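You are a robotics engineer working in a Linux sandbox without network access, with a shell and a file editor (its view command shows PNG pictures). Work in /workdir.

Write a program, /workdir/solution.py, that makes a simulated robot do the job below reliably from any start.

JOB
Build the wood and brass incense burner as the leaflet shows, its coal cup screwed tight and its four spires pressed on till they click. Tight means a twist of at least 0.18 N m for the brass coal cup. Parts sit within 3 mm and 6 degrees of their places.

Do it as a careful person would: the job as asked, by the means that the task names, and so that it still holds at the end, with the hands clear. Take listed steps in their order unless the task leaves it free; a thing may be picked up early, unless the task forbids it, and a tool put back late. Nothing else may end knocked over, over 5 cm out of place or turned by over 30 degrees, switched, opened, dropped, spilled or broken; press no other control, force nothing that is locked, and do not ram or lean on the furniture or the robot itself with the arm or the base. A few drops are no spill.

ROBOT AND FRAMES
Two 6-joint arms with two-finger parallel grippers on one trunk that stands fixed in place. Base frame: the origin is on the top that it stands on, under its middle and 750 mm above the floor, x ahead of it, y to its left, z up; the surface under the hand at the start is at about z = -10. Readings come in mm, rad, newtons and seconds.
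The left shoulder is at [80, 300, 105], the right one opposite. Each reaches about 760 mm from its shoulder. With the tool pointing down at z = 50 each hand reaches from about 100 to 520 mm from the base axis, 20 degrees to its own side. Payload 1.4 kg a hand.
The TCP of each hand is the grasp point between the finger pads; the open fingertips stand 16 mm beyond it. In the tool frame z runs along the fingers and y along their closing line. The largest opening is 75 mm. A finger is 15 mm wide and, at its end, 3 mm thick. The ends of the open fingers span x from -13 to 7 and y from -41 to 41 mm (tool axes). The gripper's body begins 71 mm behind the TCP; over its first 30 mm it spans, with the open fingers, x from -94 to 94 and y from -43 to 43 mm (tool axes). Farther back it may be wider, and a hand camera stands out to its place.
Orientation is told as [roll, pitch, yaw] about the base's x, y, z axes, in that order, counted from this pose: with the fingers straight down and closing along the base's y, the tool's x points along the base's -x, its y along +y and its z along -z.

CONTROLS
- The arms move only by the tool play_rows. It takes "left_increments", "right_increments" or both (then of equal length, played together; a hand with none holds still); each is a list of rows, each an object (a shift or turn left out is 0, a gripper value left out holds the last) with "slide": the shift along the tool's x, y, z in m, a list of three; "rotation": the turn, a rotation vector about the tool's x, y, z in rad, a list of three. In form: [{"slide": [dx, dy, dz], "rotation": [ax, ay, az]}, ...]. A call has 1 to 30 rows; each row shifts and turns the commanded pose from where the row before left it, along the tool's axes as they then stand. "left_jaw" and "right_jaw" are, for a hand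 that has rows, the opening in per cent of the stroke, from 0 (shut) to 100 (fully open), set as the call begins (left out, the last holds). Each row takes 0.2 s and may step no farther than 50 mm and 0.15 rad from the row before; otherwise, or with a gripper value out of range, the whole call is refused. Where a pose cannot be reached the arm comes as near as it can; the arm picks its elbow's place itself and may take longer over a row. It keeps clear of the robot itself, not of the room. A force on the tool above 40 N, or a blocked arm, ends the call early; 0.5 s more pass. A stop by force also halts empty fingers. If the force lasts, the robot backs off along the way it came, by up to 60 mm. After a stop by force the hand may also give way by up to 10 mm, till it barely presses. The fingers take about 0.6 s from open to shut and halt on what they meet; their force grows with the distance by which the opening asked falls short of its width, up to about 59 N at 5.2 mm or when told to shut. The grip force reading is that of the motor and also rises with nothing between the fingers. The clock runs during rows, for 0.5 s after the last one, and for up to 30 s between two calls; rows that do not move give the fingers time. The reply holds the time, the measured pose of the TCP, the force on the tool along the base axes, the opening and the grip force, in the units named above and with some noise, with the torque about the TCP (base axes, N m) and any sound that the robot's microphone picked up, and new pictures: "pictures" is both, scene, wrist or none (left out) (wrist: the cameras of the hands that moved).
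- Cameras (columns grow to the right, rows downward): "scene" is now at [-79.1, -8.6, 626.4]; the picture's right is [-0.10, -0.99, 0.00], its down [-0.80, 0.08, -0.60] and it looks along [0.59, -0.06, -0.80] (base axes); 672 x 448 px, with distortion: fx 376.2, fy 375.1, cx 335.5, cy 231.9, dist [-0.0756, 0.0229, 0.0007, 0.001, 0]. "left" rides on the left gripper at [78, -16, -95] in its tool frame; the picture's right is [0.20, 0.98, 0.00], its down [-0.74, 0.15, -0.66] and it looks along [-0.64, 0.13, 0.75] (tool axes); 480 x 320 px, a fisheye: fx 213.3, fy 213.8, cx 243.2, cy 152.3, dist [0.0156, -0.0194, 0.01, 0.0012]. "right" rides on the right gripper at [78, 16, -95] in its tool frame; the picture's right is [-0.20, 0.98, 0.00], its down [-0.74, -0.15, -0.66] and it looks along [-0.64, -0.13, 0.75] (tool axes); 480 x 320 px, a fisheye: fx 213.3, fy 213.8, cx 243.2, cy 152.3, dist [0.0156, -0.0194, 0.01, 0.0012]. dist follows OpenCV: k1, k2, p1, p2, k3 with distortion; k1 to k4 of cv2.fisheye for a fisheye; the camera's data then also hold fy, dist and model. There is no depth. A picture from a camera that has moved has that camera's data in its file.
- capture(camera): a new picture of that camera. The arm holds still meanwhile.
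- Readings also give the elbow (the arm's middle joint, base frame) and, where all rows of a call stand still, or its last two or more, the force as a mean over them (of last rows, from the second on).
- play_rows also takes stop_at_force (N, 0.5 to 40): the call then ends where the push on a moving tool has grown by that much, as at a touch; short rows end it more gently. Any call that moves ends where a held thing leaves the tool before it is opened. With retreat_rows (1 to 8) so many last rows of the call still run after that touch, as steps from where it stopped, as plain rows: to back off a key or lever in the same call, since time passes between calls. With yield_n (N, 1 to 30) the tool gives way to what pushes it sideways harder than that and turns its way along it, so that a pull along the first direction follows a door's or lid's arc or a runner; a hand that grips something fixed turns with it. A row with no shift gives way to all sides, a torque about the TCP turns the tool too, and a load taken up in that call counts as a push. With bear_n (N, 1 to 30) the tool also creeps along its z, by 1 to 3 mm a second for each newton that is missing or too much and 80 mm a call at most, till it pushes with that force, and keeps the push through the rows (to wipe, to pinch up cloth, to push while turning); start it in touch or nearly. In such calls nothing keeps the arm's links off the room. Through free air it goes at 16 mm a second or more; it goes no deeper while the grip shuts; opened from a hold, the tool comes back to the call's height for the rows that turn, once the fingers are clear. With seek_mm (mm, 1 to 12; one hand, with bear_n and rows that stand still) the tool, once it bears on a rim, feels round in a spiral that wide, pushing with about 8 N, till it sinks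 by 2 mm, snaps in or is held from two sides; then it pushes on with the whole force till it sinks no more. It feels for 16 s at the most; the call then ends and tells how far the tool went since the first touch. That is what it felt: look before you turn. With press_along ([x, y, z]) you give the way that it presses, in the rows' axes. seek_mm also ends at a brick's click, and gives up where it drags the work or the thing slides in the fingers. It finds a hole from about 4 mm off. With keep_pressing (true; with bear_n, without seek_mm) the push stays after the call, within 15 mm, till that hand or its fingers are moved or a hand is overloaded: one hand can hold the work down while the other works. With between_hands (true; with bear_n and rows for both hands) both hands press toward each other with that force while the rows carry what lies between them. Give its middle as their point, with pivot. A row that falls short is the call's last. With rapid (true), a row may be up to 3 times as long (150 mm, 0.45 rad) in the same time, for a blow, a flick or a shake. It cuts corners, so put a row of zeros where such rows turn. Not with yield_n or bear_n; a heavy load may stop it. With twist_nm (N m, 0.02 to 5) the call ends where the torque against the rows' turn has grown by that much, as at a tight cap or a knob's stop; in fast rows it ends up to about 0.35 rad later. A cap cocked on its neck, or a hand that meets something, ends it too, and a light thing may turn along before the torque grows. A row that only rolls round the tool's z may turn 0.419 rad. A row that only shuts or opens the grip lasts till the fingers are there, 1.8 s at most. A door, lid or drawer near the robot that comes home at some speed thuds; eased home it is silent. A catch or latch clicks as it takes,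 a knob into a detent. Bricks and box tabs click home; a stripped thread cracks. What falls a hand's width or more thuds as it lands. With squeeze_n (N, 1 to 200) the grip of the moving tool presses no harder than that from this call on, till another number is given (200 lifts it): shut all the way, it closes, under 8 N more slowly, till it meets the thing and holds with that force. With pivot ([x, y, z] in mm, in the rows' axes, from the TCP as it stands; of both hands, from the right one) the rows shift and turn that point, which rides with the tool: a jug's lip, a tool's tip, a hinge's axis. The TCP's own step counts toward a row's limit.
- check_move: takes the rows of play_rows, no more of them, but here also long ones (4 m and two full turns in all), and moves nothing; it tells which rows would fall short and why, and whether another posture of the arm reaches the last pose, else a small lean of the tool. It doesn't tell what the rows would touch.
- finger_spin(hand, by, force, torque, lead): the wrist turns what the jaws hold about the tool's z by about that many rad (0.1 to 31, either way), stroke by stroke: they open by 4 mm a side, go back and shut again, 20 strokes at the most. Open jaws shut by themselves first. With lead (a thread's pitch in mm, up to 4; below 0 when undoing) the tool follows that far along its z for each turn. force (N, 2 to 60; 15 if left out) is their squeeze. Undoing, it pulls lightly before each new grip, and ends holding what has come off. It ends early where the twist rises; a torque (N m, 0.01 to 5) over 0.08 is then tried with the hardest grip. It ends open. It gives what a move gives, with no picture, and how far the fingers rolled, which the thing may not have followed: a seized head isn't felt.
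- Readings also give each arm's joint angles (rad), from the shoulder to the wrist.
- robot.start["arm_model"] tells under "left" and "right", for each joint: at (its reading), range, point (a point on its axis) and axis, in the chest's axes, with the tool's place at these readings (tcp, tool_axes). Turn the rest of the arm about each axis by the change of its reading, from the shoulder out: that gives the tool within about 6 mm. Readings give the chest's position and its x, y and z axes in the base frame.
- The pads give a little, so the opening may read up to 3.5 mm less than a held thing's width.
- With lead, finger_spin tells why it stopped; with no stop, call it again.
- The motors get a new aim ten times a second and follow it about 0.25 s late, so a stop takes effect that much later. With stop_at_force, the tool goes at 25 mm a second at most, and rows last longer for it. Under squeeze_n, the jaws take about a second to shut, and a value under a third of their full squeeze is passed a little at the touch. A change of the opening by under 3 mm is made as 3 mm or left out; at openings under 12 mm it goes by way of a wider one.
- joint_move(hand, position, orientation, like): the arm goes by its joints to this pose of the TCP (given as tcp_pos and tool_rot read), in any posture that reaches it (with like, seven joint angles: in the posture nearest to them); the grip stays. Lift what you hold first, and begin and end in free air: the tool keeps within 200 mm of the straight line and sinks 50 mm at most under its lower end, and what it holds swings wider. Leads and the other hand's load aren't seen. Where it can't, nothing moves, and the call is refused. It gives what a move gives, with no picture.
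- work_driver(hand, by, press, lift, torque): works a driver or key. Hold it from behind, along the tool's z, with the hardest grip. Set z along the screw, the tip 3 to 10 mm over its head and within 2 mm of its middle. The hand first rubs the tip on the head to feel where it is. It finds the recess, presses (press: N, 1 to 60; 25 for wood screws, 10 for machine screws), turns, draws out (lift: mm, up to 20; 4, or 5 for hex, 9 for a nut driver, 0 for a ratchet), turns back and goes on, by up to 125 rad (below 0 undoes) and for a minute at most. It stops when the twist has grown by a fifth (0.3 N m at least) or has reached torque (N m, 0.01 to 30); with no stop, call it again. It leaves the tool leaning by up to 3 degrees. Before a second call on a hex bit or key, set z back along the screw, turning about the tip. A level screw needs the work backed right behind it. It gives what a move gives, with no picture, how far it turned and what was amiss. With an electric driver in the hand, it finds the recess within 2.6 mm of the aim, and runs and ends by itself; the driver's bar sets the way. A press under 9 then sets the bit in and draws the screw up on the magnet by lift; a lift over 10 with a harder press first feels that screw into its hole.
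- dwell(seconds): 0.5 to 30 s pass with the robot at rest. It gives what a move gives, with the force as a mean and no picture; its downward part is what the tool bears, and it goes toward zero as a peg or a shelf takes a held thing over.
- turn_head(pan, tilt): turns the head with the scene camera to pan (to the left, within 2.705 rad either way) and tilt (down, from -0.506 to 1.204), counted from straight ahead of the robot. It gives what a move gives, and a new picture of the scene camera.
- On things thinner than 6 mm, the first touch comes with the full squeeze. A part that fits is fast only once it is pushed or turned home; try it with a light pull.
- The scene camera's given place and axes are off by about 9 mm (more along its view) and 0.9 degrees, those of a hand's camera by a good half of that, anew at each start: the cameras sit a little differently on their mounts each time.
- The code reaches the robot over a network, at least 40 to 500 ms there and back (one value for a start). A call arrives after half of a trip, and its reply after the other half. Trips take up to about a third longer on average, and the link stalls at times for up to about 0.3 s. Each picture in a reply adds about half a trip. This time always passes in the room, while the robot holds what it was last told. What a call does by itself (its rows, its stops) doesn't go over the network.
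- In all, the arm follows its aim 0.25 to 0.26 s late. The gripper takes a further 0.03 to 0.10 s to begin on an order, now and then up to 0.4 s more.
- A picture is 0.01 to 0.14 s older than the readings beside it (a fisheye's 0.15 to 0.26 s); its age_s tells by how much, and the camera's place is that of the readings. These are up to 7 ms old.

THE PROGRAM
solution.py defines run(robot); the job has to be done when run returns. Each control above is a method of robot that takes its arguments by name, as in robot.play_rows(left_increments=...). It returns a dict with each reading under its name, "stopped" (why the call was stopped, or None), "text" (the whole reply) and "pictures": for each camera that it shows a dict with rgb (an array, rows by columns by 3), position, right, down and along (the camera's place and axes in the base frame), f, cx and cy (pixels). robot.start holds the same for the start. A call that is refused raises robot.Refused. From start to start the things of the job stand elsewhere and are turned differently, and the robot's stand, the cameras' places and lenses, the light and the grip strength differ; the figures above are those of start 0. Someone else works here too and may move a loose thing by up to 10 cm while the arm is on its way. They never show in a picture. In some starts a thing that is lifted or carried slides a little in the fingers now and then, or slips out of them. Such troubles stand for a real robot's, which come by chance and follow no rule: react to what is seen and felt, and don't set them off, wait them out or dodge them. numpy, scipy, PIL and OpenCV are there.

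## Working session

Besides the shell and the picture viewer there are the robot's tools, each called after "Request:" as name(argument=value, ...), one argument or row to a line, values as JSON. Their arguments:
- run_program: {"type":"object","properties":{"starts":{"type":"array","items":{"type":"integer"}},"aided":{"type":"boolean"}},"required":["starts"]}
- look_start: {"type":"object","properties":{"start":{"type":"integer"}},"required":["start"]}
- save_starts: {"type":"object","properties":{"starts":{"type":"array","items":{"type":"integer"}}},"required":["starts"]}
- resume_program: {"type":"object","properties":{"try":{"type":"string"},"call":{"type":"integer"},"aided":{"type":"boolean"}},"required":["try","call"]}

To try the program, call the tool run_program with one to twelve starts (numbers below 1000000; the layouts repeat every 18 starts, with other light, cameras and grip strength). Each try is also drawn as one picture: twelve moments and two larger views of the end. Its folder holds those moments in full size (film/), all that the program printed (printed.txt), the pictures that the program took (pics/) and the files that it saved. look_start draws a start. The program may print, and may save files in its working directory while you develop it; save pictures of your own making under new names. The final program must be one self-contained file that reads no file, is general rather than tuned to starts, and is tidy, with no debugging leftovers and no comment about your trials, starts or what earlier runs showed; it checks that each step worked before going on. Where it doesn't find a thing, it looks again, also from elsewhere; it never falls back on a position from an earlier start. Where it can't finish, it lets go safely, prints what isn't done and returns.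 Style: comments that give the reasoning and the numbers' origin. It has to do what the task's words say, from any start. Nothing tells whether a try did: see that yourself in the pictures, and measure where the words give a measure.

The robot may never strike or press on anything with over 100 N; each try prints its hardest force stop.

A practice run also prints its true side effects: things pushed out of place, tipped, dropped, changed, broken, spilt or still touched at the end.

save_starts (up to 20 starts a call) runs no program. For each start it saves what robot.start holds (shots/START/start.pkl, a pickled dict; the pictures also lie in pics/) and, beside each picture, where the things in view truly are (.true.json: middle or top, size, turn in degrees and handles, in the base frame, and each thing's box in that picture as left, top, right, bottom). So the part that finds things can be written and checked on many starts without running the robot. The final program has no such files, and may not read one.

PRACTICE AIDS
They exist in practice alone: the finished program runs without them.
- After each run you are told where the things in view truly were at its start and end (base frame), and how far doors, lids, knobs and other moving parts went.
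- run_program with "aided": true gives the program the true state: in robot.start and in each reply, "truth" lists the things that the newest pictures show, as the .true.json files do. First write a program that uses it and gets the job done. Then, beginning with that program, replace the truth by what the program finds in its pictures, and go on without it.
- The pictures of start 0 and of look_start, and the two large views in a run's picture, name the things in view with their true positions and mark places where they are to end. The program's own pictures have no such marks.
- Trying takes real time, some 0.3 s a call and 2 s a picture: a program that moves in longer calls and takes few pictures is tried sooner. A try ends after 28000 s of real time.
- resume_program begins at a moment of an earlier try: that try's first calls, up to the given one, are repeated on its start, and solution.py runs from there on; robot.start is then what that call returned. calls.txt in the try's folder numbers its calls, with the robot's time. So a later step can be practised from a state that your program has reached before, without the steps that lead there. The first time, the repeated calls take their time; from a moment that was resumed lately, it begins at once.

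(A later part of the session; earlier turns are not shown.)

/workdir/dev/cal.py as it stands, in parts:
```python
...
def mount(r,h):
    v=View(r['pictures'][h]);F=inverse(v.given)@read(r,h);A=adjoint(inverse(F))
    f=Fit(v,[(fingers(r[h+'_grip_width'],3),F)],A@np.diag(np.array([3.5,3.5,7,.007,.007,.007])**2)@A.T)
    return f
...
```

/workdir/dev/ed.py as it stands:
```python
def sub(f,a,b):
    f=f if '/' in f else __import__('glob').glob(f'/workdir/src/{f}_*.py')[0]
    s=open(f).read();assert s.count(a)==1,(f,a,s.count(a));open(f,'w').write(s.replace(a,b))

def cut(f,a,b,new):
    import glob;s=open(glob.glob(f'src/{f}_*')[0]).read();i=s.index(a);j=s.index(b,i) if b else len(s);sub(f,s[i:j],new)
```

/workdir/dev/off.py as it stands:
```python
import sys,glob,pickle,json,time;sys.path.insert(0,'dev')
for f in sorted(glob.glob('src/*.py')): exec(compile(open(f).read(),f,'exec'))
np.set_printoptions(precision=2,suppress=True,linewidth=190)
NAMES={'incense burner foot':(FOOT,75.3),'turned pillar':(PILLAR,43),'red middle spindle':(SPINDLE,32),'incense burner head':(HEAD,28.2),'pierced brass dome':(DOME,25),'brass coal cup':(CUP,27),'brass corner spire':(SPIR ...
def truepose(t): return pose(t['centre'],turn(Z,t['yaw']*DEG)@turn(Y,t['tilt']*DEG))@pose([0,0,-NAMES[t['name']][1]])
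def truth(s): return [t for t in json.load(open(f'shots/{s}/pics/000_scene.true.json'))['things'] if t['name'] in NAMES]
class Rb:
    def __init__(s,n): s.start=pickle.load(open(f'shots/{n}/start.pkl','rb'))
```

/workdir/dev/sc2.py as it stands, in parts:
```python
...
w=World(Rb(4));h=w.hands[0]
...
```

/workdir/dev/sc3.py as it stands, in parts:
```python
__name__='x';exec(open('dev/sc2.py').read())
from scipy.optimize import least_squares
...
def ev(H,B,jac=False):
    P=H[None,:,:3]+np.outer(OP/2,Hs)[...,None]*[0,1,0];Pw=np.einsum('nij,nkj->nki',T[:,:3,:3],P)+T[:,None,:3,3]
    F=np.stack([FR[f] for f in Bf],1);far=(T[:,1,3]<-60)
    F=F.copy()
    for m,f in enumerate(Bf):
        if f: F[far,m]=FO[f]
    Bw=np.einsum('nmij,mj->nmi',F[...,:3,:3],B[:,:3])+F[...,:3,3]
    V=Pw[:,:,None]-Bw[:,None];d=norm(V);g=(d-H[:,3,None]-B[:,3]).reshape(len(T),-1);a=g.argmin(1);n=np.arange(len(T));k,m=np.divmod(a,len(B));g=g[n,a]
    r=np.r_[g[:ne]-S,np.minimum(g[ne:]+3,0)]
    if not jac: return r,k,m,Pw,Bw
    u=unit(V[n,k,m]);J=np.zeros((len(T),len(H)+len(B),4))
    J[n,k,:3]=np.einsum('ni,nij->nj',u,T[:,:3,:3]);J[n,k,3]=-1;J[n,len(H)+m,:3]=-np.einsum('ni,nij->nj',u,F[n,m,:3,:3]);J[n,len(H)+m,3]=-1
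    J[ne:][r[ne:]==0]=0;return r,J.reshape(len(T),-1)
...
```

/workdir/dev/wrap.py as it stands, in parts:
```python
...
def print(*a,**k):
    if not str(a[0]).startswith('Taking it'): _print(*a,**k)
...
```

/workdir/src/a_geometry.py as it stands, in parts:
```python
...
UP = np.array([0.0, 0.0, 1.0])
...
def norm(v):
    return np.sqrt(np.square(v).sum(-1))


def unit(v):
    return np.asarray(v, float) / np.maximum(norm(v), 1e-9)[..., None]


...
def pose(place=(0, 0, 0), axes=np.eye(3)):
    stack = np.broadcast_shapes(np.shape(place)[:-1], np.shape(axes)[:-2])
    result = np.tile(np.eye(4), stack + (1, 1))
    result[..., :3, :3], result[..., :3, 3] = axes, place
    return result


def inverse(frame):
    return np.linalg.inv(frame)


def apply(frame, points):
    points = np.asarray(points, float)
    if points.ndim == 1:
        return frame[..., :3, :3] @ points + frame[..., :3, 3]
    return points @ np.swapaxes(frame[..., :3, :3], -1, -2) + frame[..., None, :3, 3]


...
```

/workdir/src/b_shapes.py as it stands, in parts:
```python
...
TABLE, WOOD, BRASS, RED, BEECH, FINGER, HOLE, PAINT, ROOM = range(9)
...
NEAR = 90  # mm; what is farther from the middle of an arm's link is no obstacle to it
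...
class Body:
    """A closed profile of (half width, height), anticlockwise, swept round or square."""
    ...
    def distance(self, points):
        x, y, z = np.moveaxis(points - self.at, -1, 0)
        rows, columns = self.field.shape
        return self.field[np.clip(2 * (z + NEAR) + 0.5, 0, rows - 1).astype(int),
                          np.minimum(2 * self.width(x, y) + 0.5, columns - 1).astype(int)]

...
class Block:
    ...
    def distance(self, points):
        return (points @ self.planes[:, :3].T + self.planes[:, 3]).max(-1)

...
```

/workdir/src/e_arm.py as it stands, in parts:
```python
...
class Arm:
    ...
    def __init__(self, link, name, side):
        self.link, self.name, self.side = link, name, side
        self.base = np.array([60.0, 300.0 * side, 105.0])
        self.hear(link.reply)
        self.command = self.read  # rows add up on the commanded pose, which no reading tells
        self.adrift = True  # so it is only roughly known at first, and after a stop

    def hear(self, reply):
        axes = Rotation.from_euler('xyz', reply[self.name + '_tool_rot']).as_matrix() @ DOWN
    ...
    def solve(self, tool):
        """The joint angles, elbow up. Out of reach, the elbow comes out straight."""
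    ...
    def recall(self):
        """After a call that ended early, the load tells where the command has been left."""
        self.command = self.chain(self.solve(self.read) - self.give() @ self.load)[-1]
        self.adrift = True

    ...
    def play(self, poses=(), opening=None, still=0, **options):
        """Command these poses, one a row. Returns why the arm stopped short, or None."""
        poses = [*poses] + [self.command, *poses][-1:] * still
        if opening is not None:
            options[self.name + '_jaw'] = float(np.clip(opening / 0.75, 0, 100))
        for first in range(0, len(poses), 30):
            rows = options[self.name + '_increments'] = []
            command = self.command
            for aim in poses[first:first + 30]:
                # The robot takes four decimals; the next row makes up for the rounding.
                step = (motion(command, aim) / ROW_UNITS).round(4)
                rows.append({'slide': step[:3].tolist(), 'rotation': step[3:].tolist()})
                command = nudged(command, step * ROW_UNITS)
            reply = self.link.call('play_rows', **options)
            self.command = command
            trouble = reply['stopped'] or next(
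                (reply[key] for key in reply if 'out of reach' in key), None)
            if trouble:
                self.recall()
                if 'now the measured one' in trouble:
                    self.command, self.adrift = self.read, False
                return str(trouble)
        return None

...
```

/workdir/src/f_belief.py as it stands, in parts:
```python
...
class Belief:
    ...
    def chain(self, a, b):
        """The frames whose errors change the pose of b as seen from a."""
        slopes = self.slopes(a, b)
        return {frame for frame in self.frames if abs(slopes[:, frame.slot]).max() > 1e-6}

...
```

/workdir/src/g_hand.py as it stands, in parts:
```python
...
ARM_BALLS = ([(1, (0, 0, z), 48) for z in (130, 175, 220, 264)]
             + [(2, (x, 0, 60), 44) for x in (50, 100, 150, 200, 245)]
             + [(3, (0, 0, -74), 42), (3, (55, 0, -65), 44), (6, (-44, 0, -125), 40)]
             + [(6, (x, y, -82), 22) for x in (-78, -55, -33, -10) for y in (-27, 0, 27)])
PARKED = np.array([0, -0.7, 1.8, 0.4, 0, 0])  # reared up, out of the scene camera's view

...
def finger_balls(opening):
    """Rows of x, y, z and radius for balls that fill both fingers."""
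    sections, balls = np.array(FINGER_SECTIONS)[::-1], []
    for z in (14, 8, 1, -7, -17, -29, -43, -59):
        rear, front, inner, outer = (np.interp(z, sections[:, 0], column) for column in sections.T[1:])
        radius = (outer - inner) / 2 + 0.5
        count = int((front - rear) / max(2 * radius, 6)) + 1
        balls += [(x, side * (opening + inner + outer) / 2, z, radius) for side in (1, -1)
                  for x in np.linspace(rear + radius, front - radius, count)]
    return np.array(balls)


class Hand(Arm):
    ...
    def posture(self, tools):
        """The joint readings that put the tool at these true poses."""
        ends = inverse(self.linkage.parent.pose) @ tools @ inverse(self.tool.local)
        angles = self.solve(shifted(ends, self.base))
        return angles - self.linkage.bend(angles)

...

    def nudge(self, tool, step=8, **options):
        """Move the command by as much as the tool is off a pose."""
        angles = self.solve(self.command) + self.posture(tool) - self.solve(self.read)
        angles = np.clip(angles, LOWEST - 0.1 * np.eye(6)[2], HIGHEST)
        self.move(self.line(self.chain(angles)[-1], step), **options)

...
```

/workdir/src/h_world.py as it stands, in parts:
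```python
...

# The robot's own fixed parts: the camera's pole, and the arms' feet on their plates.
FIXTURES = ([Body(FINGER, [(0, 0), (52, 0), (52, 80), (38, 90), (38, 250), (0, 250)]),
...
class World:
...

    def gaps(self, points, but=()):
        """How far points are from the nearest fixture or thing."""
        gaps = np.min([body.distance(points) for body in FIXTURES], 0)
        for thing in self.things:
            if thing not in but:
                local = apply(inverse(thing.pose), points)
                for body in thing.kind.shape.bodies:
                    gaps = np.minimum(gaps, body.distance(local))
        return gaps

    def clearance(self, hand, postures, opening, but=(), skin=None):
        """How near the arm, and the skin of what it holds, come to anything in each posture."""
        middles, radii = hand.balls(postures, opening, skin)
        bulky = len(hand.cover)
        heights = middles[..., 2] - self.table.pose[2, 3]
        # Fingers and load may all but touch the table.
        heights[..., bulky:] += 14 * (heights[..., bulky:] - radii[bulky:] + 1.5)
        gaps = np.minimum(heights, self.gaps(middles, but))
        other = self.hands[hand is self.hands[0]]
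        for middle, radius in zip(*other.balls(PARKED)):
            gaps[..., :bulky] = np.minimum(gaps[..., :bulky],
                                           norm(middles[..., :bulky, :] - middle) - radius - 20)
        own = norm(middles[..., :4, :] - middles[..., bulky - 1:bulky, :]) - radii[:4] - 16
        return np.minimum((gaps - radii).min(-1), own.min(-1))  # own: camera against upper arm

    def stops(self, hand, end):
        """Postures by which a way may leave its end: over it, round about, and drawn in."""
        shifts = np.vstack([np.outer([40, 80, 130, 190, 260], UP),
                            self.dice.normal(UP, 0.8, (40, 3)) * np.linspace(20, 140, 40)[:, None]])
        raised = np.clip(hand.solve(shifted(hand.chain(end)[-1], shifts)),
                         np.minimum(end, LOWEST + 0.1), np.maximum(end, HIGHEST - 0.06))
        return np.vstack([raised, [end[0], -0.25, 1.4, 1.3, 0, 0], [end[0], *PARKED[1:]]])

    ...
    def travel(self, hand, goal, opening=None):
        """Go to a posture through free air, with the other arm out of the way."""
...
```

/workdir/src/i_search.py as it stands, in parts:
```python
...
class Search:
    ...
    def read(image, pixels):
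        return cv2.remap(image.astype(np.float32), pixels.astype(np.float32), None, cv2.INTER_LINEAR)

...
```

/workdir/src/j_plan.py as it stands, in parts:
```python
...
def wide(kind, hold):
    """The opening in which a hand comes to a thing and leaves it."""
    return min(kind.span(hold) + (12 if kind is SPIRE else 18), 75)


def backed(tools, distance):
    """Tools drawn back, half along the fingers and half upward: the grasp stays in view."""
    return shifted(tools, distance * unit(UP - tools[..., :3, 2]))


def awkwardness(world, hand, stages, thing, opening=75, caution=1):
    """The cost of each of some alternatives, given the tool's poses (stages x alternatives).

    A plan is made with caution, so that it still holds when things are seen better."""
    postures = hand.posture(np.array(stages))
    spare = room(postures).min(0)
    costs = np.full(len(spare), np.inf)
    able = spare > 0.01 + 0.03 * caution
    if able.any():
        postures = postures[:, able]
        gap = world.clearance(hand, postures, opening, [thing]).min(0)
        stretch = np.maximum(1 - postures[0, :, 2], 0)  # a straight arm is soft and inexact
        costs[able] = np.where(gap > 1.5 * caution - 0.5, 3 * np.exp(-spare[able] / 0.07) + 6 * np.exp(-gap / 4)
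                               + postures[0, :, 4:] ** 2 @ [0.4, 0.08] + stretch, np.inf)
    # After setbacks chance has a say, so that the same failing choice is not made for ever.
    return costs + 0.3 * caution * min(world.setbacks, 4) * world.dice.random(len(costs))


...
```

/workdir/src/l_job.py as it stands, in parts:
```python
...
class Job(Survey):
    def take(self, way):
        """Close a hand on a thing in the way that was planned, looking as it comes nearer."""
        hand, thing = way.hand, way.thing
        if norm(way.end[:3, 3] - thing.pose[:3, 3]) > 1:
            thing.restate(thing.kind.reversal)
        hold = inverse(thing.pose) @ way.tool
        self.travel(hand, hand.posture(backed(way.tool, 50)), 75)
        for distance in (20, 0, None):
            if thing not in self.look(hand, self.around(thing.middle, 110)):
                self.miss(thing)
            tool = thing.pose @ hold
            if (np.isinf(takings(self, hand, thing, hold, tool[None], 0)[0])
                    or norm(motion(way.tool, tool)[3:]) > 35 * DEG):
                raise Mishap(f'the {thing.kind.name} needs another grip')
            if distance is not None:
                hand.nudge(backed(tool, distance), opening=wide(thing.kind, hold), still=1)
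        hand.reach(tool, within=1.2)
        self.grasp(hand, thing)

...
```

```bash
cd /workdir && cat > dev/sc4.py <<'E'
__name__='x';exec(open('dev/sc2.py').read())
E=[e for e in edge];rng=np.random.default_rng(int(sys.argv[1]))
free=[f for f in free if norm(f[1][:2,3]-np.array([[0,0],[60,300],[60,-300]])).min()<170]
T=np.array([e[1] for e in E]+[f[1] for f in free]);OP=np.array([e[0] for e in E]+[f[0] for f in free]);S=np.array([-e[2] for e in E]);ne=len(E)
Q=h.solve(T);CH=h.chain(Q)
FR=np.array([np.broadcast_to(pose(),T.shape),np.broadcast_to(pose([60,300,0]),T.shape),CH[0],CH[1]])
FO=[pose(),pose([60,-300,0]),*w.hands[1].chain(PARKED)[:2]];far=(T[:,1,3]<-60)
for f in range(4): FR[f,far]=FO[f]
Hs=[0,0,0,0,1,-1,1,-1];H=np.array([[85,-37,-110,85,3,-110,15],[78,-16,-95,98,-22,-70,0],[-44,0,-165,-44,0,-100,30],[-61,-4,-87,-19,2,-75,38],[-2,0,7,-9,4,-56,15],[-2,0,7,-9,-4,-56,15],[-10,7,-60,-78,11,-63,20],[-10,-7,-60,-80,-12,-65,20]],float)
Bf=[0,0,0,1,2,3];B=np.array([[0,0,30,0,0,36,50],[0,0,60,0,0,83,32],[0,0,100,-5,0,300,15],[0,70,40,0,-70,40,44],[20,10,0,20,-10,0,48],[0,0,0,0,0,260,35]],float)
def seg(a,b,c,d):
    u,v,x=b-a,d-c,a-c;A,Bq,C,D_,E_=[(i*j).sum(-1) for i,j in((u,u),(u,v),(v,v),(u,x),(v,x))];A=A+1e-6;C=C+1e-6
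    s=np.clip((Bq*E_-C*D_)/(A*C-Bq**2+1e-6),0,1);t=np.clip((Bq*s+E_)/C,0,1);s=np.clip((Bq*t-D_)/A,0,1);return s,t,x+s[...,None]*u-t[...,None]*v
def ev(H,B,jac=False):
    P=H[None,:,:6].reshape(1,-1,2,3)+np.outer(OP/2,Hs)[...,None,None]*[0,1,0];Pw=np.einsum('nij,nkej->nkei',T[:,:3,:3],P)+T[:,None,None,:3,3]
    F=FR[Bf].swapaxes(0,1);Bw=np.einsum('nmij,mej->nmei',F[...,:3,:3],B[:,:6].reshape(-1,2,3))+F[:,:,None,:3,3]
    s,t,V=seg(Pw[:,:,None,0],Pw[:,:,None,1],Bw[:,None,:,0],Bw[:,None,:,1]);g=(norm(V)-H[:,6,None]-B[:,6]).reshape(len(T),-1);a=g.argmin(1);n=np.arange(len(T));k,m=np.divmod(a,len(B));g=g[n,a]
    r=np.r_[g[:ne]-S,np.minimum(g[ne:]+3,0)]
    if not jac: return r,k,m
    u=unit(V[n,k,m]);s=s[n,k,m,None];t=t[n,k,m,None];J=np.zeros((len(T),len(H)+len(B),7))
    a=np.einsum('ni,nij->nj',u,T[:,:3,:3]);J[n,k]=np.c_[a*(1-s),a*s,-1+0*s];a=-np.einsum('ni,nij->nj',u,F[n,m,:3,:3]);J[n,len(H)+m]=np.c_[a*(1-t),a*t,-1+0*s]
    J[ne:][r[ne:]==0]=0;return r,J.reshape(len(T),-1)
def cost(r): return np.log1p((r/2)**2).mean()
def opt(H,B,it):
    lam=3
    for _ in range(it):
        r,J=ev(H,B,True);W=1/(1+(r/2)**2);x=np.linalg.solve(J.T@(J*W[:,None])+lam*np.eye(J.shape[1]),-J.T@(W*r)).reshape(-1,7)*1.5
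        H2,B2=H+x[:len(H)],B+x[len(H):]
        if cost(ev(H2,B2)[0])<cost(r): H,B=H2,B2;lam=max(lam/2,.01)
        else: lam*=5
    return H,B
H,B=opt(H,B,50);t0=time.time()
while time.time()-t0<float(sys.argv[2]):
    r,k,m=ev(H,B);c=cost(r);keep=(H,B,list(Hs),list(Bf))
    n=rng.choice(len(r),p=np.minimum(abs(r),8)**2/(np.minimum(abs(r),8)**2).sum())
    if rng.random()<.6: H=np.vstack([H,H[k[n]]+np.r_[rng.normal(0,10,6),-8]]);Hs.append(Hs[k[n]])
    else: B=np.vstack([B,B[m[n]]+np.r_[rng.normal(0,10,6),-8]]);Bf.append(Bf[m[n]])
    H,B=opt(H,B,18)
    if cost(ev(H,B)[0])>c*.96: H,B,Hs,Bf=keep
H,B=opt(H,B,40)
r,k,m=ev(H,B);print(cost(r),np.percentile(r[:ne],[0,1,5,25,75,95,99,100]),np.sort(r[ne:])[:5])
for i in np.argsort(Hs): print('H',i,Hs[i],H[i].round(),(k[:ne]==i).sum())
for i in np.argsort(Bf): print('B',i,Bf[i],B[i].round(),(m[:ne]==i).sum())
for (a,b),c in collections.Counter(zip(k[:ne],m[:ne])).most_common(22): s=(k[:ne]==a)&(m[:ne]==b);print(f'{a},{b} n{c}',np.percentile(r[:ne][s],[5,50,95]).round(),end='; ')
E
export OMP_NUM_THREADS=1; (timeout 500 python3 dev/sc4.py 0 150 > v/s0.txt &  timeout 500 python3 dev/sc4.py 1 150 > v/s1.txt; wait); cat v/s0.txt v/s1.txt
```

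```text
0.3019213322126132 [-13.95  -5.42  -2.69  -0.8    0.83   3.15   8.11  41.23] [-7.37 -5.92 -4.04 -3.99 -2.33]
H 7 -1 [  3. -14. -59. -77. -14. -68.  14.] 143
H 5 -1 [  7.  -0.  11.   0. -19. -53.   5.] 142
H 10 -1 [-10.   1. -11. -88. -19. -62.  10.] 145
H 11 -1 [ -9.  -8.  11. -99.   1. -64.  -0.] 48
H 3 0 [-61.  -1. -88. -24.   0. -81.  40.] 65
H 2 0 [ -46.   -0. -176.  -38.    0.  -99.   31.] 36
H 0 0 [  90.  -29. -113.   96.  -13. -111.    6.] 468
H 1 0 [  84.   -8. -121.   85.  -12.  -99.    7.] 226
H 9 0 [  81.  -30. -100.   89.  -21. -102.    3.] 91
H 12 0 [-80. -32. -77.  -6.  31. -77.  14.] 62
H 6 1 [ -2.  15. -67. -85.  15. -60.  13.] 169
H 4 1 [  5.   1.  11. -68.  15. -52.   6.] 93
H 8 1 [  0.  -5.   5.  -0.  17. -58.  10.] 144
B 0 0 [ 21. -12.  37.  22.  12.  40.  30.] 170
B 1 0 [-85.  28.  99.   2.   1.  84.  31.] 146
B 2 0 [  2.   5. 100. -54. -13. 293.  16.] 27
B 3 1 [ 14.  77.  46.  10. -84.  45.  29.] 251
B 7 1 [-20.  83.  46.  -8. -81. -10.  22.] 28
B 8 1 [ -2.  88.  46.  21. -72.  46.  25.] 134
B 6 2 [24. -2. -5. 23. -1.  2. 44.] 576
B 4 2 [  7.  17.  -2.   6. -18.  -4.  43.] 114
B 5 3 [  8.   1.  17. -30.  16. 258.  40.] 179
B 9 3 [  7.   5.  43. -71.  -0. 244.  41.] 207
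0,9 n120 [-2.  0.  1.]; 0,5 n116 [-3.  0.  4.]; 0,6 n107 [-2. -0.  2.]; 6,6 n98 [-2.  0.  3.]; 7,6 n74 [-2.  0.  2.]; 1,6 n62 [-2.  0.  1.]; 8,6 n61 [-2. -0.  2.]; 1,5 n53 [-2. -0.  2.]; 5,3 n52 [-3.  0.  4.]; 12,6 n46 [-2.  0.  1.]; 9,9 n46 [-1. -0.  2.]; 5,0 n42 [-4.  0.  5.]; 1,4 n39 [-2.  0.  2.]; 0,4 n38 [-4. -0.  2.]; 4,3 n38 [-3. -0.  3.]; 10,6 n37 [-2.  0.  3.]; 3,6 n35 [-3.  0.  3.]; 8,8 n34 [-1.  0.  3.]; 1,9 n34 [-2.  0.  1.]; 0,1 n33 [-3.  0.  2.]; 10,1 n31 [-1.  0.  4.]; 6,3 n28 [-4. -1.  3.]; 0.3651094165647789 [-15.29  -7.41  -3.17  -0.91   1.02   3.56  10.56  41.32] [-7.09 -6.93 -5.89 -4.31 -2.85]
H 7 -1 [  1. -11. -60. -84. -13. -63.  15.] 266
H 5 -1 [  5.  -1.  11.   2. -14. -55.   5.] 134
H 10 -1 [-26.  -7.   3.  11. -24. -49.  -1.] 88
H 0 0 [  92.  -31. -112.  100.  -13. -111.    2.] 409
H 3 0 [-61.  -2. -88. -15.   3. -78.  41.] 126
H 2 0 [ -46.    0. -175.  -39.   -0.  -99.   30.] 37
H 8 0 [  83.  -26. -123.   86.   -6. -123.    3.] 104
H 1 0 [  65.   -3. -115.   86.  -13.  -98.    6.] 189
H 11 0 [  65.   -6. -119.   82.  -29.  -99.    3.] 79
H 4 1 [  6.  -1.  14.   3.  23. -61.   4.] 189
H 6 1 [ -1.  16. -68. -86.  16. -59.  11.] 140
H 9 1 [ -8.  -9.  -2. -60.  11. -64.  16.] 71
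B 0 0 [ 20. -12.  39.  21.  10.  39.  32.] 173
B 1 0 [-93.  34.  91.   2.   0.  83.  32.] 141
B 2 0 [  4.  -1. 101. -66.  12. 289.  16.] 29
B 3 1 [ 13.  77.  46.  14. -78.  47.  30.] 314
B 6 1 [ -5.  81.  43.  -0. -82.  45.  33.] 115
B 4 2 [24. -2.  4.  6. 18. -0. 43.] 355
B 7 2 [23. -1. -5. 15. -4.  7. 46.] 378
B 5 3 [  8.   4.  36. -50.  11. 254.  42.] 327
0,5 n182 [-3.  0.  2.]; 0,4 n92 [-2. -0.  2.]; 1,5 n80 [-2. -0.  5.]; 4,3 n73 [-3.  0.  3.]; 1,7 n62 [-3. -0.  3.]; 7,4 n61 [-2. -0.  3.]; 0,7 n59 [-2. -0.  1.]; 7,7 n55 [-2.  0.  3.]; 6,7 n52 [-1. -0.  3.]; 8,7 n47 [-1.  0.  3.]; 5,3 n46 [-3. -0.  2.]; 5,0 n44 [-5.  0.  6.]; 3,4 n44 [-7.  0.  3.]; 7,1 n43 [-2.  0.  4.]; 7,3 n42 [-3.  1.  9.]; 3,7 n40 [-3. -0.  2.]; 7,0 n40 [-4. -0.  4.]; 11,5 n38 [-1.  1.  2.]; 9,3 n36 [-3. -0.  2.]; 6,4 n32 [-2.  0.  1.]; 4,7 n30 [-2. -0.  1.]; 4,4 n29 [-1. -0.  1.]; 
```

```bash
cd /workdir && ls runs/028_start42/film | head -20; python3 - <<'E'
import cv2,glob
f=sorted(glob.glob('/workdir/runs/028_start42/film/*'));im=cv2.imread(f[10]);print(im.shape,f[10]);cv2.imwrite('/workdir/v/a.png',im)
E
```

```text
00_0s.png
01_32s.png
02_70s.png
03_127s.png
04_203s.png
05_296s.png
06_459s.png
07_521s.png
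08_613s.png
09_759s.png
10_913s.png
11_1089s.png
(400, 640, 3) /workdir/runs/028_start42/film/10_913s.png
```

View /workdir/v/a.png

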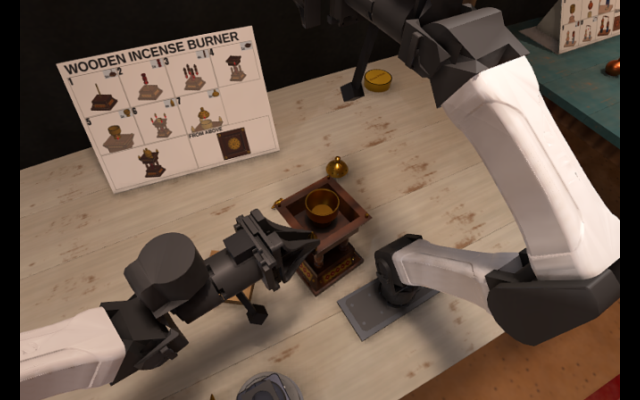

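```bash
cd /workdir && sed -n 1,80p src/b_shapes.py | grep -v "^$" | head -60; sed -n 140,158p src/b_shapes.py; grep -n "FIXTURES\|\.cover\|ARM_BALLS" src/*.py | cut -c1-150; cat dev/ed.py
```

```text
# --------------------------------------------------------------------------------------
# Shapes. Every part is made of round or square bodies, each given by its profile.
# --------------------------------------------------------------------------------------
TABLE, WOOD, BRASS, RED, BEECH, FINGER, HOLE, PAINT, ROOM = range(9)
# Usual colours of these materials as shares of the lit table's red, green and blue.
COLOURS = np.array([[0.85, 0.85, 0.85], [0.42, 0.25, 0.21], [0.62, 0.47, 0.14],
                    [0.60, 0.15, 0.17], [0.85, 0.68, 0.48], [0.22, 0.24, 0.28],
                    [0.10, 0.06, 0.05], [0.65, 0.47, 0.18], [0.12, 0.12, 0.12]])
DARK = 0.25  # even in the hand's shadow the table is brighter than this
NEAR = 90  # mm; what is farther from the middle of an arm's link is no obstacle to it
CORNERS = np.array([[1.0, 1.0], [-1.0, 1.0], [-1.0, -1.0], [1.0, -1.0]])
def spaced(length, step):
    """Shares of a line's length, about a step apart and clear of its ends."""
    count = max(1, int(round(length / step)))
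    return (np.arange(count) + 0.5) / count
class Body:
    """A closed profile of (half width, height), anticlockwise, swept round or square."""
    def __init__(self, material, profile, square=False, at=(0, 0, 0)):
        self.material, self.square, self.at = material, square, np.array(at, float)
        corners = np.array(profile, float)
        runs = np.roll(corners, -1, 0) - corners
        real = np.maximum(corners[:, 0], corners[:, 0] + runs[:, 0]) > 0  # not on the axis
        self.start, self.run = corners[real], runs[real]
        self.normal = unit(self.run[:, ::-1] * [1, -1])
        self.step = 3.0 if square else min(2.0, max(0.8, corners[:, 0].max() / 6))
        self.middle = self.at + UP * (corners[:, 1].min() + corners[:, 1].max()) / 2
        self.extent = np.hypot(corners[:, 0].max() * (1.42 if square else 1),
                               np.ptp(corners[:, 1]) / 2) + 0.1
        self.flank = np.array([[*(a + s * d), *d, *n] for a, d, n
                               in zip(self.start, self.run, self.normal) if abs(n[0]) > 0.05
                               for s in spaced(norm(d), self.step)])
        self.creases = np.array(list(self._creases()))
        # Distances from the profile, in half millimetres and out to NEAR, are kept as a table.
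        cells = np.round(2 * (corners + [0, NEAR])).astype(np.int32)
        inside = cv2.fillPoly(np.zeros(cells.max(0)[::-1] + 2 * NEAR, np.uint8), [cells], 1)
        self.field = (ndimage.distance_transform_edt(1 - inside)
                      - ndimage.distance_transform_edt(inside)).astype(np.float32) / 2
    def _creases(self):
        """Rows of a point on a sharp edge, its direction, and the two faces' normals."""
        for (r, z), n, m in zip(self.start, self.normal, np.roll(self.normal, 1, 0)):
            if r == 0:
                continue
            faces = [[0, 1, 0], [n[0], 0, n[1]], [m[0], 0, m[1]]]
            if self.square:
                for side, s in itertools.product(range(4), spaced(2 * r, self.step)):
                    yield np.array([[r, r * (2 * s - 1), z]] + faces) @ turn(Z, side * np.pi / 2)
            else:
                for s in spaced(2 * np.pi * r, self.step):
                    yield np.array([[r, 0, z]] + faces) @ turn(Z, 2 * np.pi * s)
        for side, (r, z, dr, dz, nr, nz) in itertools.product(range(4 * self.square), self.flank):
            yield np.array([[r, r, z], unit([dr, dr, dz]), [nr, 0, nz],
                            [0, nr, nz]]) @ turn(Z, side * np.pi / 2)
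    def edges(self, eye):
        """Points and directions of the outline seen from the eye, and of plain creases."""
        eye = eye - self.at
        point, along, one, two = self.creases.transpose(1, 0, 2)
        sees_one, sees_two = ((eye - point) * one).sum(1) > 0, ((eye - point) * two).sum(1) > 0
        keep = (sees_one != sees_two) | (sees_one & ((one * two).sum(1) < 0.5))
        point, along = [point[keep]], [along[keep]]
        if not self.square:
    """A convex body between two cross-sections."""

    def __init__(self, material, first, second, capped):
        corners = np.vstack([first, second])
        self.material, self.middle = material, corners.mean(0)
        self.extent = norm(corners - self.middle).max()
        self.planes = np.unique(ConvexHull(corners).equations.round(6), axis=0)
        lines = list(zip(first, second)) + list(zip(first, np.roll(first, 1, 0))) * capped
        self.lines = np.array([[a + s * (b - a), unit(b - a)] for a, b in lines
                               for s in spaced(norm(b - a), 1.5)])

    def edges(self, eye):
        normals, offsets = self.planes[:, :3], self.planes[:, 3]
        on = abs(self.lines[:, 0] @ normals.T + offsets) < 0.01
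        facing = normals @ eye + offsets > 0
        outline = self.lines[(on & facing).any(1) & (on & ~facing).any(1)]
        return outline[:, 0], outline[:, 1]

    def distance(self, points):
src/g_hand.py:6:ARM_BALLS = ([(1, (0, 0, z), 48) for z in (130, 175, 220, 264)]
src/g_hand.py:36:        self.cover = ARM_BALLS + [(6, root + share * (mount[:3, 3] - root), radius)
src/g_hand.py:58:        middles = [apply(links[link], [place]) for link, place, _ in self.cover]
src/g_hand.py:59:        radii = [radius for *_, radius in self.cover]
src/h_world.py:6:FIXTURES = ([Body(FINGER, [(0, 0), (52, 0), (52, 80), (38, 90), (38, 250), (0, 250)]),
src/h_world.py:73:            count = len(ARM_BALLS) if camera is hand.camera else None
src/h_world.py:135:        gaps = np.min([body.distance(points) for body in FIXTURES], 0)
src/h_world.py:146:        bulky = len(hand.cover)
def sub(f,a,b):
    f=f if '/' in f else __import__('glob').glob(f'/workdir/src/{f}_*.py')[0]
    s=open(f).read();assert s.count(a)==1,(f,a,s.count(a));open(f,'w').write(s.replace(a,b))

def cut(f,a,b,new):
    import glob;s=open(glob.glob(f'src/{f}_*')[0]).read();i=s.index(a);j=s.index(b,i) if b else len(s);sub(f,s[i:j],new)
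```

```bash
cd /workdir && cat > dev/sc5.py <<'E'
__name__='x';exec(open('dev/sc2.py').read())
from scipy.optimize import least_squares
free=[f for f in free if norm(f[1][:2,3]-np.array([[0,0],[60,300],[60,-300]])).min()<170]
T=np.array([e[1] for e in edge]+[f[1] for f in free]);OP=np.array([e[0] for e in edge]+[f[0] for f in free]);S=np.array([-e[2] for e in edge]);ne=len(edge)
Q=h.solve(T);CH=h.chain(Q);b=len(ARM_BALLS)
def box(q): return norm(np.maximum(q,0))+np.minimum(q.max(-1),0)
def cyl(P,c,r,z0,z1,k=0): return box(np.stack([norm(P[...,:2]-c)-r+k,abs(P[...,2]-(z0+z1)/2)-(z1-z0)/2+k],-1))-k
def ev(x,full=False):
    cam=x[:4];root=x[4:8];px=x[8:11];sh=x[11:15];po=x[15:20];up=x[20];bd=x[21:23]
    fb={op:np.vstack([finger_balls(op),[(X_,s*(op/2+root[0]),root[1],root[2]) for s in(1,-1) for X_ in np.linspace(-44-root[3],-44+root[3],4)],
       [(X_,y*bd[0],-82,bd[1]) for X_ in(-78,-55,-33,-10) for y in(-1,0,1)],[(-44,0,-125,36)],[cam]]) for op in(27,75)}
    L=np.array([fb[o] for o in OP]);P=np.einsum('nij,nkj->nki',T[:,:3,:3],L[...,:3])+T[:,None,:3,3];A=P.copy();A[...,1]=abs(A[...,1])
    U=np.einsum('nji,nkj->nki',CH[1][:,:3,:3],P-CH[1][:,None,:3,3]);U[...,2]=np.minimum(U[...,2],0)
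    g=np.array([box(abs(A-[60,300,0])-px),cyl(A,[60,300],*sh),cyl(P,[0,0],po[0],0,po[1]),cyl(P,[0,0],po[2],0,po[3]),cyl(P,[0,0],po[4],0,400),norm(U)-up])-L[...,3]
    G=g.min((0,2));r=np.r_[G[:ne]-S,np.minimum(G[ne:]+3,0)]
    return (r,g) if full else r
x=np.array([88,-18,-107,20, 14,-66,14,40, 38,100,58, 66,60,150,30, 52,60,34,100,18, 36, 20,20.])
x=least_squares(ev,x,loss='cauchy',f_scale=3,diff_step=1e-3,max_nfev=40).x;print(x.round())
r,g=ev(x,True);print(np.percentile(r[:ne],[0,1,5,25,75,95,99,100]),np.sort(r[ne:])[:5])
k=g.min(2).argmin(0)[:ne];j=g.min(0).argmin(1)[:ne];n=g.shape[2]
for i in range(6):
  for nm,s in(('cam',j==n-1),('body',(j<n-1)&(j>=n-14)),('root',(j<n-14)&(j>=n-22)),('fing',j<n-22)):
    s=s&(k==i)
    if s.any(): print(i,nm,s.sum(),np.percentile(r[:ne][s],[0,5,50,95,100]).round())
E
OMP_NUM_THREADS=1 python3 dev/sc5.py
```

```text
[  92.  -19. -108.   11.   21.  -61.    8.   44.   38.  105.   66.   68.   15.  187.   96.   53.   57.   33.  100.    7.   41.   22.   20.]
[-25.94 -10.67  -6.27  -2.23   2.61   8.15  14.96  36.3 ] [-22.64 -17.6   -8.84  -8.36  -8.23]
0 cam 46 [-10.  -8.   4.  11.  19.]
0 body 25 [-18. -11.   0.  27.  36.]
0 root 74 [-7. -6.  2. 10. 32.]
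0 fing 257 [-26.  -8.  -1.   9.  29.]
1 cam 424 [-17.  -6.  -0.   6.  12.]
1 body 98 [-10.  -7.   0.   7.  15.]
1 root 274 [-20.  -7.   0.   3.   7.]
1 fing 78 [-23.  -6.   1.   8.  32.]
2 cam 20 [-5. -3.  0.  3.  6.]
2 body 20 [-7. -5.  1. 28. 33.]
2 root 34 [-6. -3. -0.  7. 17.]
2 fing 88 [-10.  -7.  -0.   4.   7.]
3 cam 56 [-6. -5.  1.  8. 10.]
3 body 16 [-5. -4. -1.  7. 11.]
3 root 45 [-5. -4. -1.  7. 12.]
3 fing 36 [-4. -2.  1.  6.  9.]
4 cam 11 [-5. -2.  7. 18. 19.]
4 body 6 [2. 2. 6. 8. 8.]
4 root 5 [-4. -2.  7.  8.  9.]
4 fing 4 [-5. -4.  1.  8.  9.]
5 cam 215 [-7. -5.  1.  9. 13.]
```

```bash
cd /workdir && python3 - <<'E'
exec(open('dev/ed.py').read())
cut('h',"# The robot's own fixed parts","SEEN = ",'''# The robot's own fixed parts, fitted to where check_move draws the line: the camera's pole,
# and the arms' shoulders on their plates.
FIXTURES = ([Body(FINGER, [(0, 0), (53, 0), (53, 58), (34, 62), (34, 102), (20, 110), (20, 250),
                           (0, 250)]),
             Body(FINGER, [(0, 0), (60, 0), (60, 450), (0, 450)], at=(-45, 0, 250))]
            + [Body(FINGER, [(0, 0), (55, 0), (68, 25), (68, 60), (55, 95), (25, 120), (0, 120)],
                    at=(60, y, 60)) for y in (300, -300)]
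            + [Body(FINGER, [(0, 0), (39, 0), (39, 66), (0, 66)], True, (60, y + aside, 0))
               for y in (300, -300) for aside in (-66, 0, 66)])
''')
cut('h',"    def gaps(self","    def stops(",'''    def gaps(self, points, but=()):
        """How far points are from the nearest thing."""
        gaps = np.full(points.shape[:-1], float(NEAR))
        for thing in self.things:
            if thing not in but:
                local = apply(inverse(thing.pose), points)
                for body in thing.kind.shape.bodies:
                    gaps = np.minimum(gaps, body.distance(local))
        return gaps

    def clearance(self, hand, postures, opening, but=(), skin=None):
        """How near the arm, and the skin of what it holds, come to anything in each posture."""
        middles, radii = hand.balls(postures, opening, skin)
        bulky = len(hand.cover)
        heights = middles[..., 2] - self.table.pose[2, 3]
        # Fingers and load may all but touch the table.
        heights[..., bulky:] += 14 * (heights[..., bulky:] - radii[bulky:] + 1.5)
        gaps = np.minimum(heights, self.gaps(middles, but))
        other = self.hands[hand is self.hands[0]]
        for middle, radius in zip(*other.balls(PARKED)):
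            gaps[..., :bulky] = np.minimum(gaps[..., :bulky],
                                           norm(middles[..., :bulky, :] - middle) - radius - 20)
        return np.minimum((gaps - radii).min(-1), hand.leeway(postures, opening))

''')
s=open('src/h_world.py').read();i=s.index("# The robot's own fixed parts");j=s.index("SEEN = ");fx=s[i:j];sub('h',fx,'')
sub('g',"PARKED = np.array",fx+"PARKED = np.array")
sub('g',"for y in (-27, 0, 27)","for y in (-22, 0, 22)")
sub('g',"""    return np.array(balls)
""","""    roots = [(x, side * (opening / 2 + 20), -63, 10) for x in (-86, 0) for side in (1, -1)]
    return np.array(balls + roots)
""")
sub('g',"""        self.cover = ARM_BALLS + [(6, root + share * (mount[:3, 3] - root), radius)
                                  for share, radius in ((0.3, 14), (0.6, 14), (1, 26))]""","""        self.cover = ARM_BALLS + [(6, root + share * (apply(mount, -12 * UP) - root), radius)
                                  for share, radius in ((0.3, 14), (0.6, 14), (1, 21))]""")
sub('g',"""    def nudge(self""",'''    def leeway(self, postures, opening):
        """How much nearer to its own body the robot would let the gripper come. It judges
        that by its readings, and the balls tell its verdict to within 8 mm."""
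        *links, tool = self.chain(postures)
        balls = np.vstack([finger_balls(round(opening))]
                          + [[*place, radius] for link, place, radius in self.cover if link == 6])
        middles = apply(tool, balls[:, :3])
        gaps = np.min([body.distance(middles) for body in FIXTURES], 0) - balls[:, 3]
        camera = apply(inverse(links[1]) @ tool, balls[-1, :3])  # as seen from the upper arm
        return np.minimum(gaps.min(-1), norm(np.minimum(camera, [np.inf, np.inf, 0])) - 52) - 8

    def nudge(self''')
sub('e',"""        self.adrift = True  # so it is only roughly known at first, and after a stop
""","""        self.adrift = True  # so it is only roughly known at first, and after a stop
        self.balked = []  # the postures in which it has stopped short
""")
sub('e',"""                self.recall()
                if 'now""","""                self.balked.append(self.solve(self.read))
                self.recall()
                if 'now""")
sub('j',"""        costs[able] = np.where(gap > 1.5 * caution - 0.5, 3 * np.exp(-spare[able] / 0.07) + 6 * np.exp(-gap / 4)
                               + postures[0, :, 4:] ** 2 @ [0.4, 0.08] + stretch, np.inf)
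""","""        balks = sum(2 * np.exp(-norm(postures - other).min(0) / 0.3) for other in hand.balked)
        costs[able] = (3 * np.exp(-spare[able] / 0.07) + postures[0, :, 4:] ** 2 @ [0.4, 0.08]
                       + np.where(gap > 1.5 * caution - 0.5, 6 * np.exp(-gap / 4), np.inf)
                       + stretch + caution * balks)
""")
sub('l',"self.travel(hand, hand.posture(backed(way.tool, 50)), 75)","self.travel(hand, hand.posture(backed(way.tool, 50)), wide(thing.kind, hold))")
sub('l',"hand.nudge(backed(tool, distance), opening=wide(thing.kind, hold), still=1)","hand.nudge(backed(tool, distance), still=1)")
E
cat > dev/sc6.py <<'E'
__name__='x';exec(open('dev/sc2.py').read())
for op in(27,75):
    e=[x for x in edge if x[0]==op];l=h.leeway(h.solve(np.array([x[1] for x in e])),op);print(op,np.percentile(l,[0,5,25,50,75,95,99,100]).round())
print(h.leeway(PARKED,75))
E
python3 dev/sc6.py; cat dev/tp.sh; cat dev/tplan.py | head -60
```

```text
27 [-42. -30. -22. -17. -14.  -9.  -1.  20.]
75 [-44. -30. -21. -17. -13.  -9.  -4.  15.]
41.5
cd /workdir; export OMP_NUM_THREADS=1; (python3 dev/tplan.py 0 1 2 3 4 5 6 7 8 > /tmp/a.txt 2>&1 &  python3 dev/tplan.py 9 10 11 12 13 14 15 16 17 > /tmp/b.txt 2>&1; wait); cat /tmp/a.txt /tmp/b.txt | sed -E 's/ (spin|pill|head|dome|cup)[LR][01]\.[0-9]//g; s/spir([LR])/\1/g'
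exec(open('dev/off.py').read())
np.set_printoptions(precision=0)
def setup(s,rng=None):
    w=Job(Rb(s));T=[]
    for f in sorted(glob.glob(f'shots/{s}/pics/*.true.json')):
        for t in json.load(open(f))['things']:
            if t['name'] in NAMES and not any(norm(np.subtract(t['centre'],u['centre']))<3 for u in T): T.append(t)
    z=[truepose(t)[2,3] for t in T if t['name']=='incense burner foot'][0];w.table.local=pose([0,0,z])
    for t in T:
        k=NAMES[t['name']][0];th=next(x for x in w.all(k) if not x.parent);th.put(w.table,inverse(w.table.pose)@truepose(t),variances(1,1))
    for p,seat in zip(w.all(PILLAR),HOLDER_SEATS): w.seat(p,w.all(HOLDER)[0],seat)
    def go(h,q):
        h.command=h.read=h.chain(q)[-1];h.linkage.follow()
    for h in w.hands: go(h,PARKED)
    out=w.out=[];w.stats=[]
    def travel(h,goal,opening=None):
        if goal is not PARKED: w.park(w.hands[h is w.hands[0]])
        op=max(h.opening,opening or 0);t0=time.time();way=w.route(h,goal,op);t0=time.time()-t0
        P=np.array([h.command]+h.sweep(way,8,.03));Q=h.solve(P);skin=apply(h.held.local,h.held.kind.skin) if h.held else None
        g=w.clearance(h,Q,op,[h.held],skin);d=np.minimum(norm(P[:,:3,3]-P[0,:3,3]),norm(P[:,:3,3]-P[-1,:3,3]))
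        w.stats.append((len(way),t0,g[d>40].min(initial=99),g[d>100].min(initial=99),g.min()-min(g[0],g[-1])));go(h,goal)
    def take(way):
        h,t=way.hand,way.thing;out.append(f"{t.kind.name.split()[-1][:4]}{h.name[0].upper()}{way.cost:.1f}{'T' if way.goal.base is w.table else ''}")
        if norm(way.end[:3,3]-t.pose[:3,3])>1: t.restate(t.kind.reversal)
        travel(h,h.posture(backed(way.tool,50)),75);go(h,h.posture(way.tool));t.attach(h.tool);h.held=t;h.opening=t.kind.span(inverse(t.local));out[-1]+='e'*int(h.opening!=t.kind.width)
    def lift(h,goal): go(h,h.posture(shifted(h.tool.pose,25*UP)))
    def place(h,goal):
        t=h.held;c=puttings(w,h,t,inverse(t.local),goal,0)
        if np.isinf(c.min()): raise Mishap('put')
        seat=goal.seats[c.argmin()];tool=goal.base.pose@seat@inverse(t.local);travel(h,h.posture(shifted(tool,(goal.travel+15)*UP)));go(h,h.posture(tool));return seat
    def let_go(h,t): h.opening=wide(t.kind,t.sees(h.tool));go(h,h.posture(backed(h.tool.pose,45)));return True
    def screw(h,cup,hold):
        tool=lambda a:spun(cup.pose,a)@hold;angles=np.arange(-18,19)*10*DEG
        costs=awkwardness(w,h,[tool(angles),shifted(tool(angles),8*UP)],cup,caution=0);runs=ndimage.label((costs<max(2.5,costs[18]+1))|(angles==0))[0];out.append(f'({np.ptp(angles[runs==runs[18]])/DEG:.0f})')
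    w.travel,w.take,w.lift,w.place,w.let_go,w.screw=travel,take,lift,place,let_go,screw
    w.press=lambda *a:out.append('!');w.take_stock=w.disengage=lambda:None
    def find(t):
        if not t.known:
            out.append('NO '+t.kind.name);t.put(w.table,next(free_spots(w,t)),variances(1,1))
    w.find=find
    return w
if __name__=='__main__':
  import io
  for s in sys.argv[1:]:
    w=setup(int(s));t0=time.time();b=io.StringIO()
    try:
        with contextlib.redirect_stdout(b): w.build()
    except Failure as e: w.out.append('FAIL '+str(e))
    S=np.array(w.stats);print(s,f'legs {S[:,0].mean():.1f} t {S[:,1].max():.1f} gaps',S[:,2:].min(0),end=' ')
    print(f'{time.time()-t0:.0f}s',w.all(FOOT)[0].middle[:2],*w.out[:40],set(b.getvalue().split('\n'))-{''} or '',flush=True)
```

```bash
cd /workdir && sed -i 's/ - 52) - 8$/ - 52) - 5/' src/g_hand.py && sed -i 's/backed(way.tool,50)),75)/backed(way.tool,50)),wide(t.kind,inverse(t.pose)@way.tool))/' dev/tplan.py && bash dev/tp.sh
```

```text
0 legs 1.8 t 4.4 gaps [27. 33. -4.] 18s [ 413. -102.] (130) L1.2 L2.5 ! L1.3 R3.3 ! L1.8 R2.8 ! L2.6 R2.5 ! 
1 legs 1.8 t 3.7 gaps [21. 29. -3.] 17s [307. -35.] (130) L1.7 R2.9 ! L2.7 ! L2.8 ! L5.5 R2.3 ! 
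2 legs 1.9 t 1.6 gaps [21. 29. -1.] 17s [ 429. -193.] (140) L1.3 R3.0 ! R1.4 R3.0 ! R1.7 R2.3 ! L2.1 R3.0 ! 
3 legs 1.8 t 1.1 gaps [21. 27. -8.] 17s [ 400. -187.] (140) L1.2 R3.1 ! L1.3 R2.4 ! R1.5 R3.0 ! L5.0T L1.7 R3.0 ! 
4 legs 1.9 t 2.6 gaps [22. 29. -7.] 19s [ 284. -118.] (140) L1.2 R2.9 ! L1.4 L2.6 ! R2.2 R3.0 ! R6.1T L2.0 R2.7 ! 
5 legs 2.0 t 2.8 gaps [ 11.  22. -13.] 17s [258. -16.] NO spire cupL2.6 (130) L1.5 L3.1 ! L1.9 L2.6 ! R2.5 ! R5.5 R3.1 ! 
6 legs 1.9 t 1.4 gaps [18. 28. -1.] 17s [ 202. -214.] headR4.9 cupR2.2 (90) L1.8 L3.3 ! L1.9 L3.9 ! L2.8 ! R5.3T L1.8 R3.3 ! 
7 legs 1.9 t 2.1 gaps [23. 31. -7.] 20s [ 409. -376.] (120) L1.2 R3.1 ! L1.2 R3.1 ! L1.5 R3.0 ! L1.8 R3.1 ! 
8 legs 1.9 t 3.4 gaps [21. 28. -3.] 22s [389.  -7.] cupL2.2 (130) L1.2 R2.2 ! L1.3 L2.3 ! L1.6 L3.1 ! L5.1T R1.6 R3.1 ! 
9 legs 1.8 t 0.8 gaps [19. 28. -8.] 15s [376.  10.] (110) L1.2 L3.1 ! L1.8 R2.5 ! R2.0 L2.4 ! L2.8 R3.7 ! 
10 legs 2.1 t 1.3 gaps [26. 28. -8.] 13s [402. 228.] (130) L1.5 L3.0 ! L2.9 L2.3 ! L6.8Te R1.3 L3.0 ! L3.3 L3.0 ! 
11 legs 1.7 t 1.2 gaps [ 14.  29. -12.] 15s [330. -54.] (120) L1.6 R2.6 ! L3.3 L2.3 ! L4.9 R2.9 ! L7.3T R1.9 R3.0 ! 
12 legs 1.9 t 2.2 gaps [12. 29. -6.] 20s [323. -90.] (140) L1.3 R3.0 ! L1.7 L2.6 ! R1.9 R3.1 ! R7.4T L2.0 R3.0 ! 
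13 legs 1.7 t 3.3 gaps [22. 29. -1.] 17s [ 318. -120.] (140) L1.2 L2.3 ! L1.3 R2.9 ! R1.7 R3.0 ! L4.7 R2.4 ! 
14 legs 1.9 t 2.8 gaps [22. 27. -1.] 18s [399.  91.] (130) L1.7 L2.3 ! L2.9 L3.1 ! R3.0 R2.3 ! L7.6Te L1.8 L3.0 ! 
15 legs 1.9 t 1.9 gaps [21. 29. -2.] 17s [ 340. -177.] (130) L1.2 R3.0 ! L1.2 L3.0 ! L4.3 R2.9 ! R5.8T L1.4 R2.8 ! 
16 legs 1.8 t 3.2 gaps [22. 30. -5.] 18s [212. -26.] (140) L2.6 R2.9 ! R3.0 ! L3.0 ! L3.5 ! 
17 legs 2.1 t 3.0 gaps [22. 28. -1.] 22s [ 297. -208.] (130) R1.9 R3.1 ! L2.5 R3.4 ! R2.5 R3.4 ! R3.5 ! 
```

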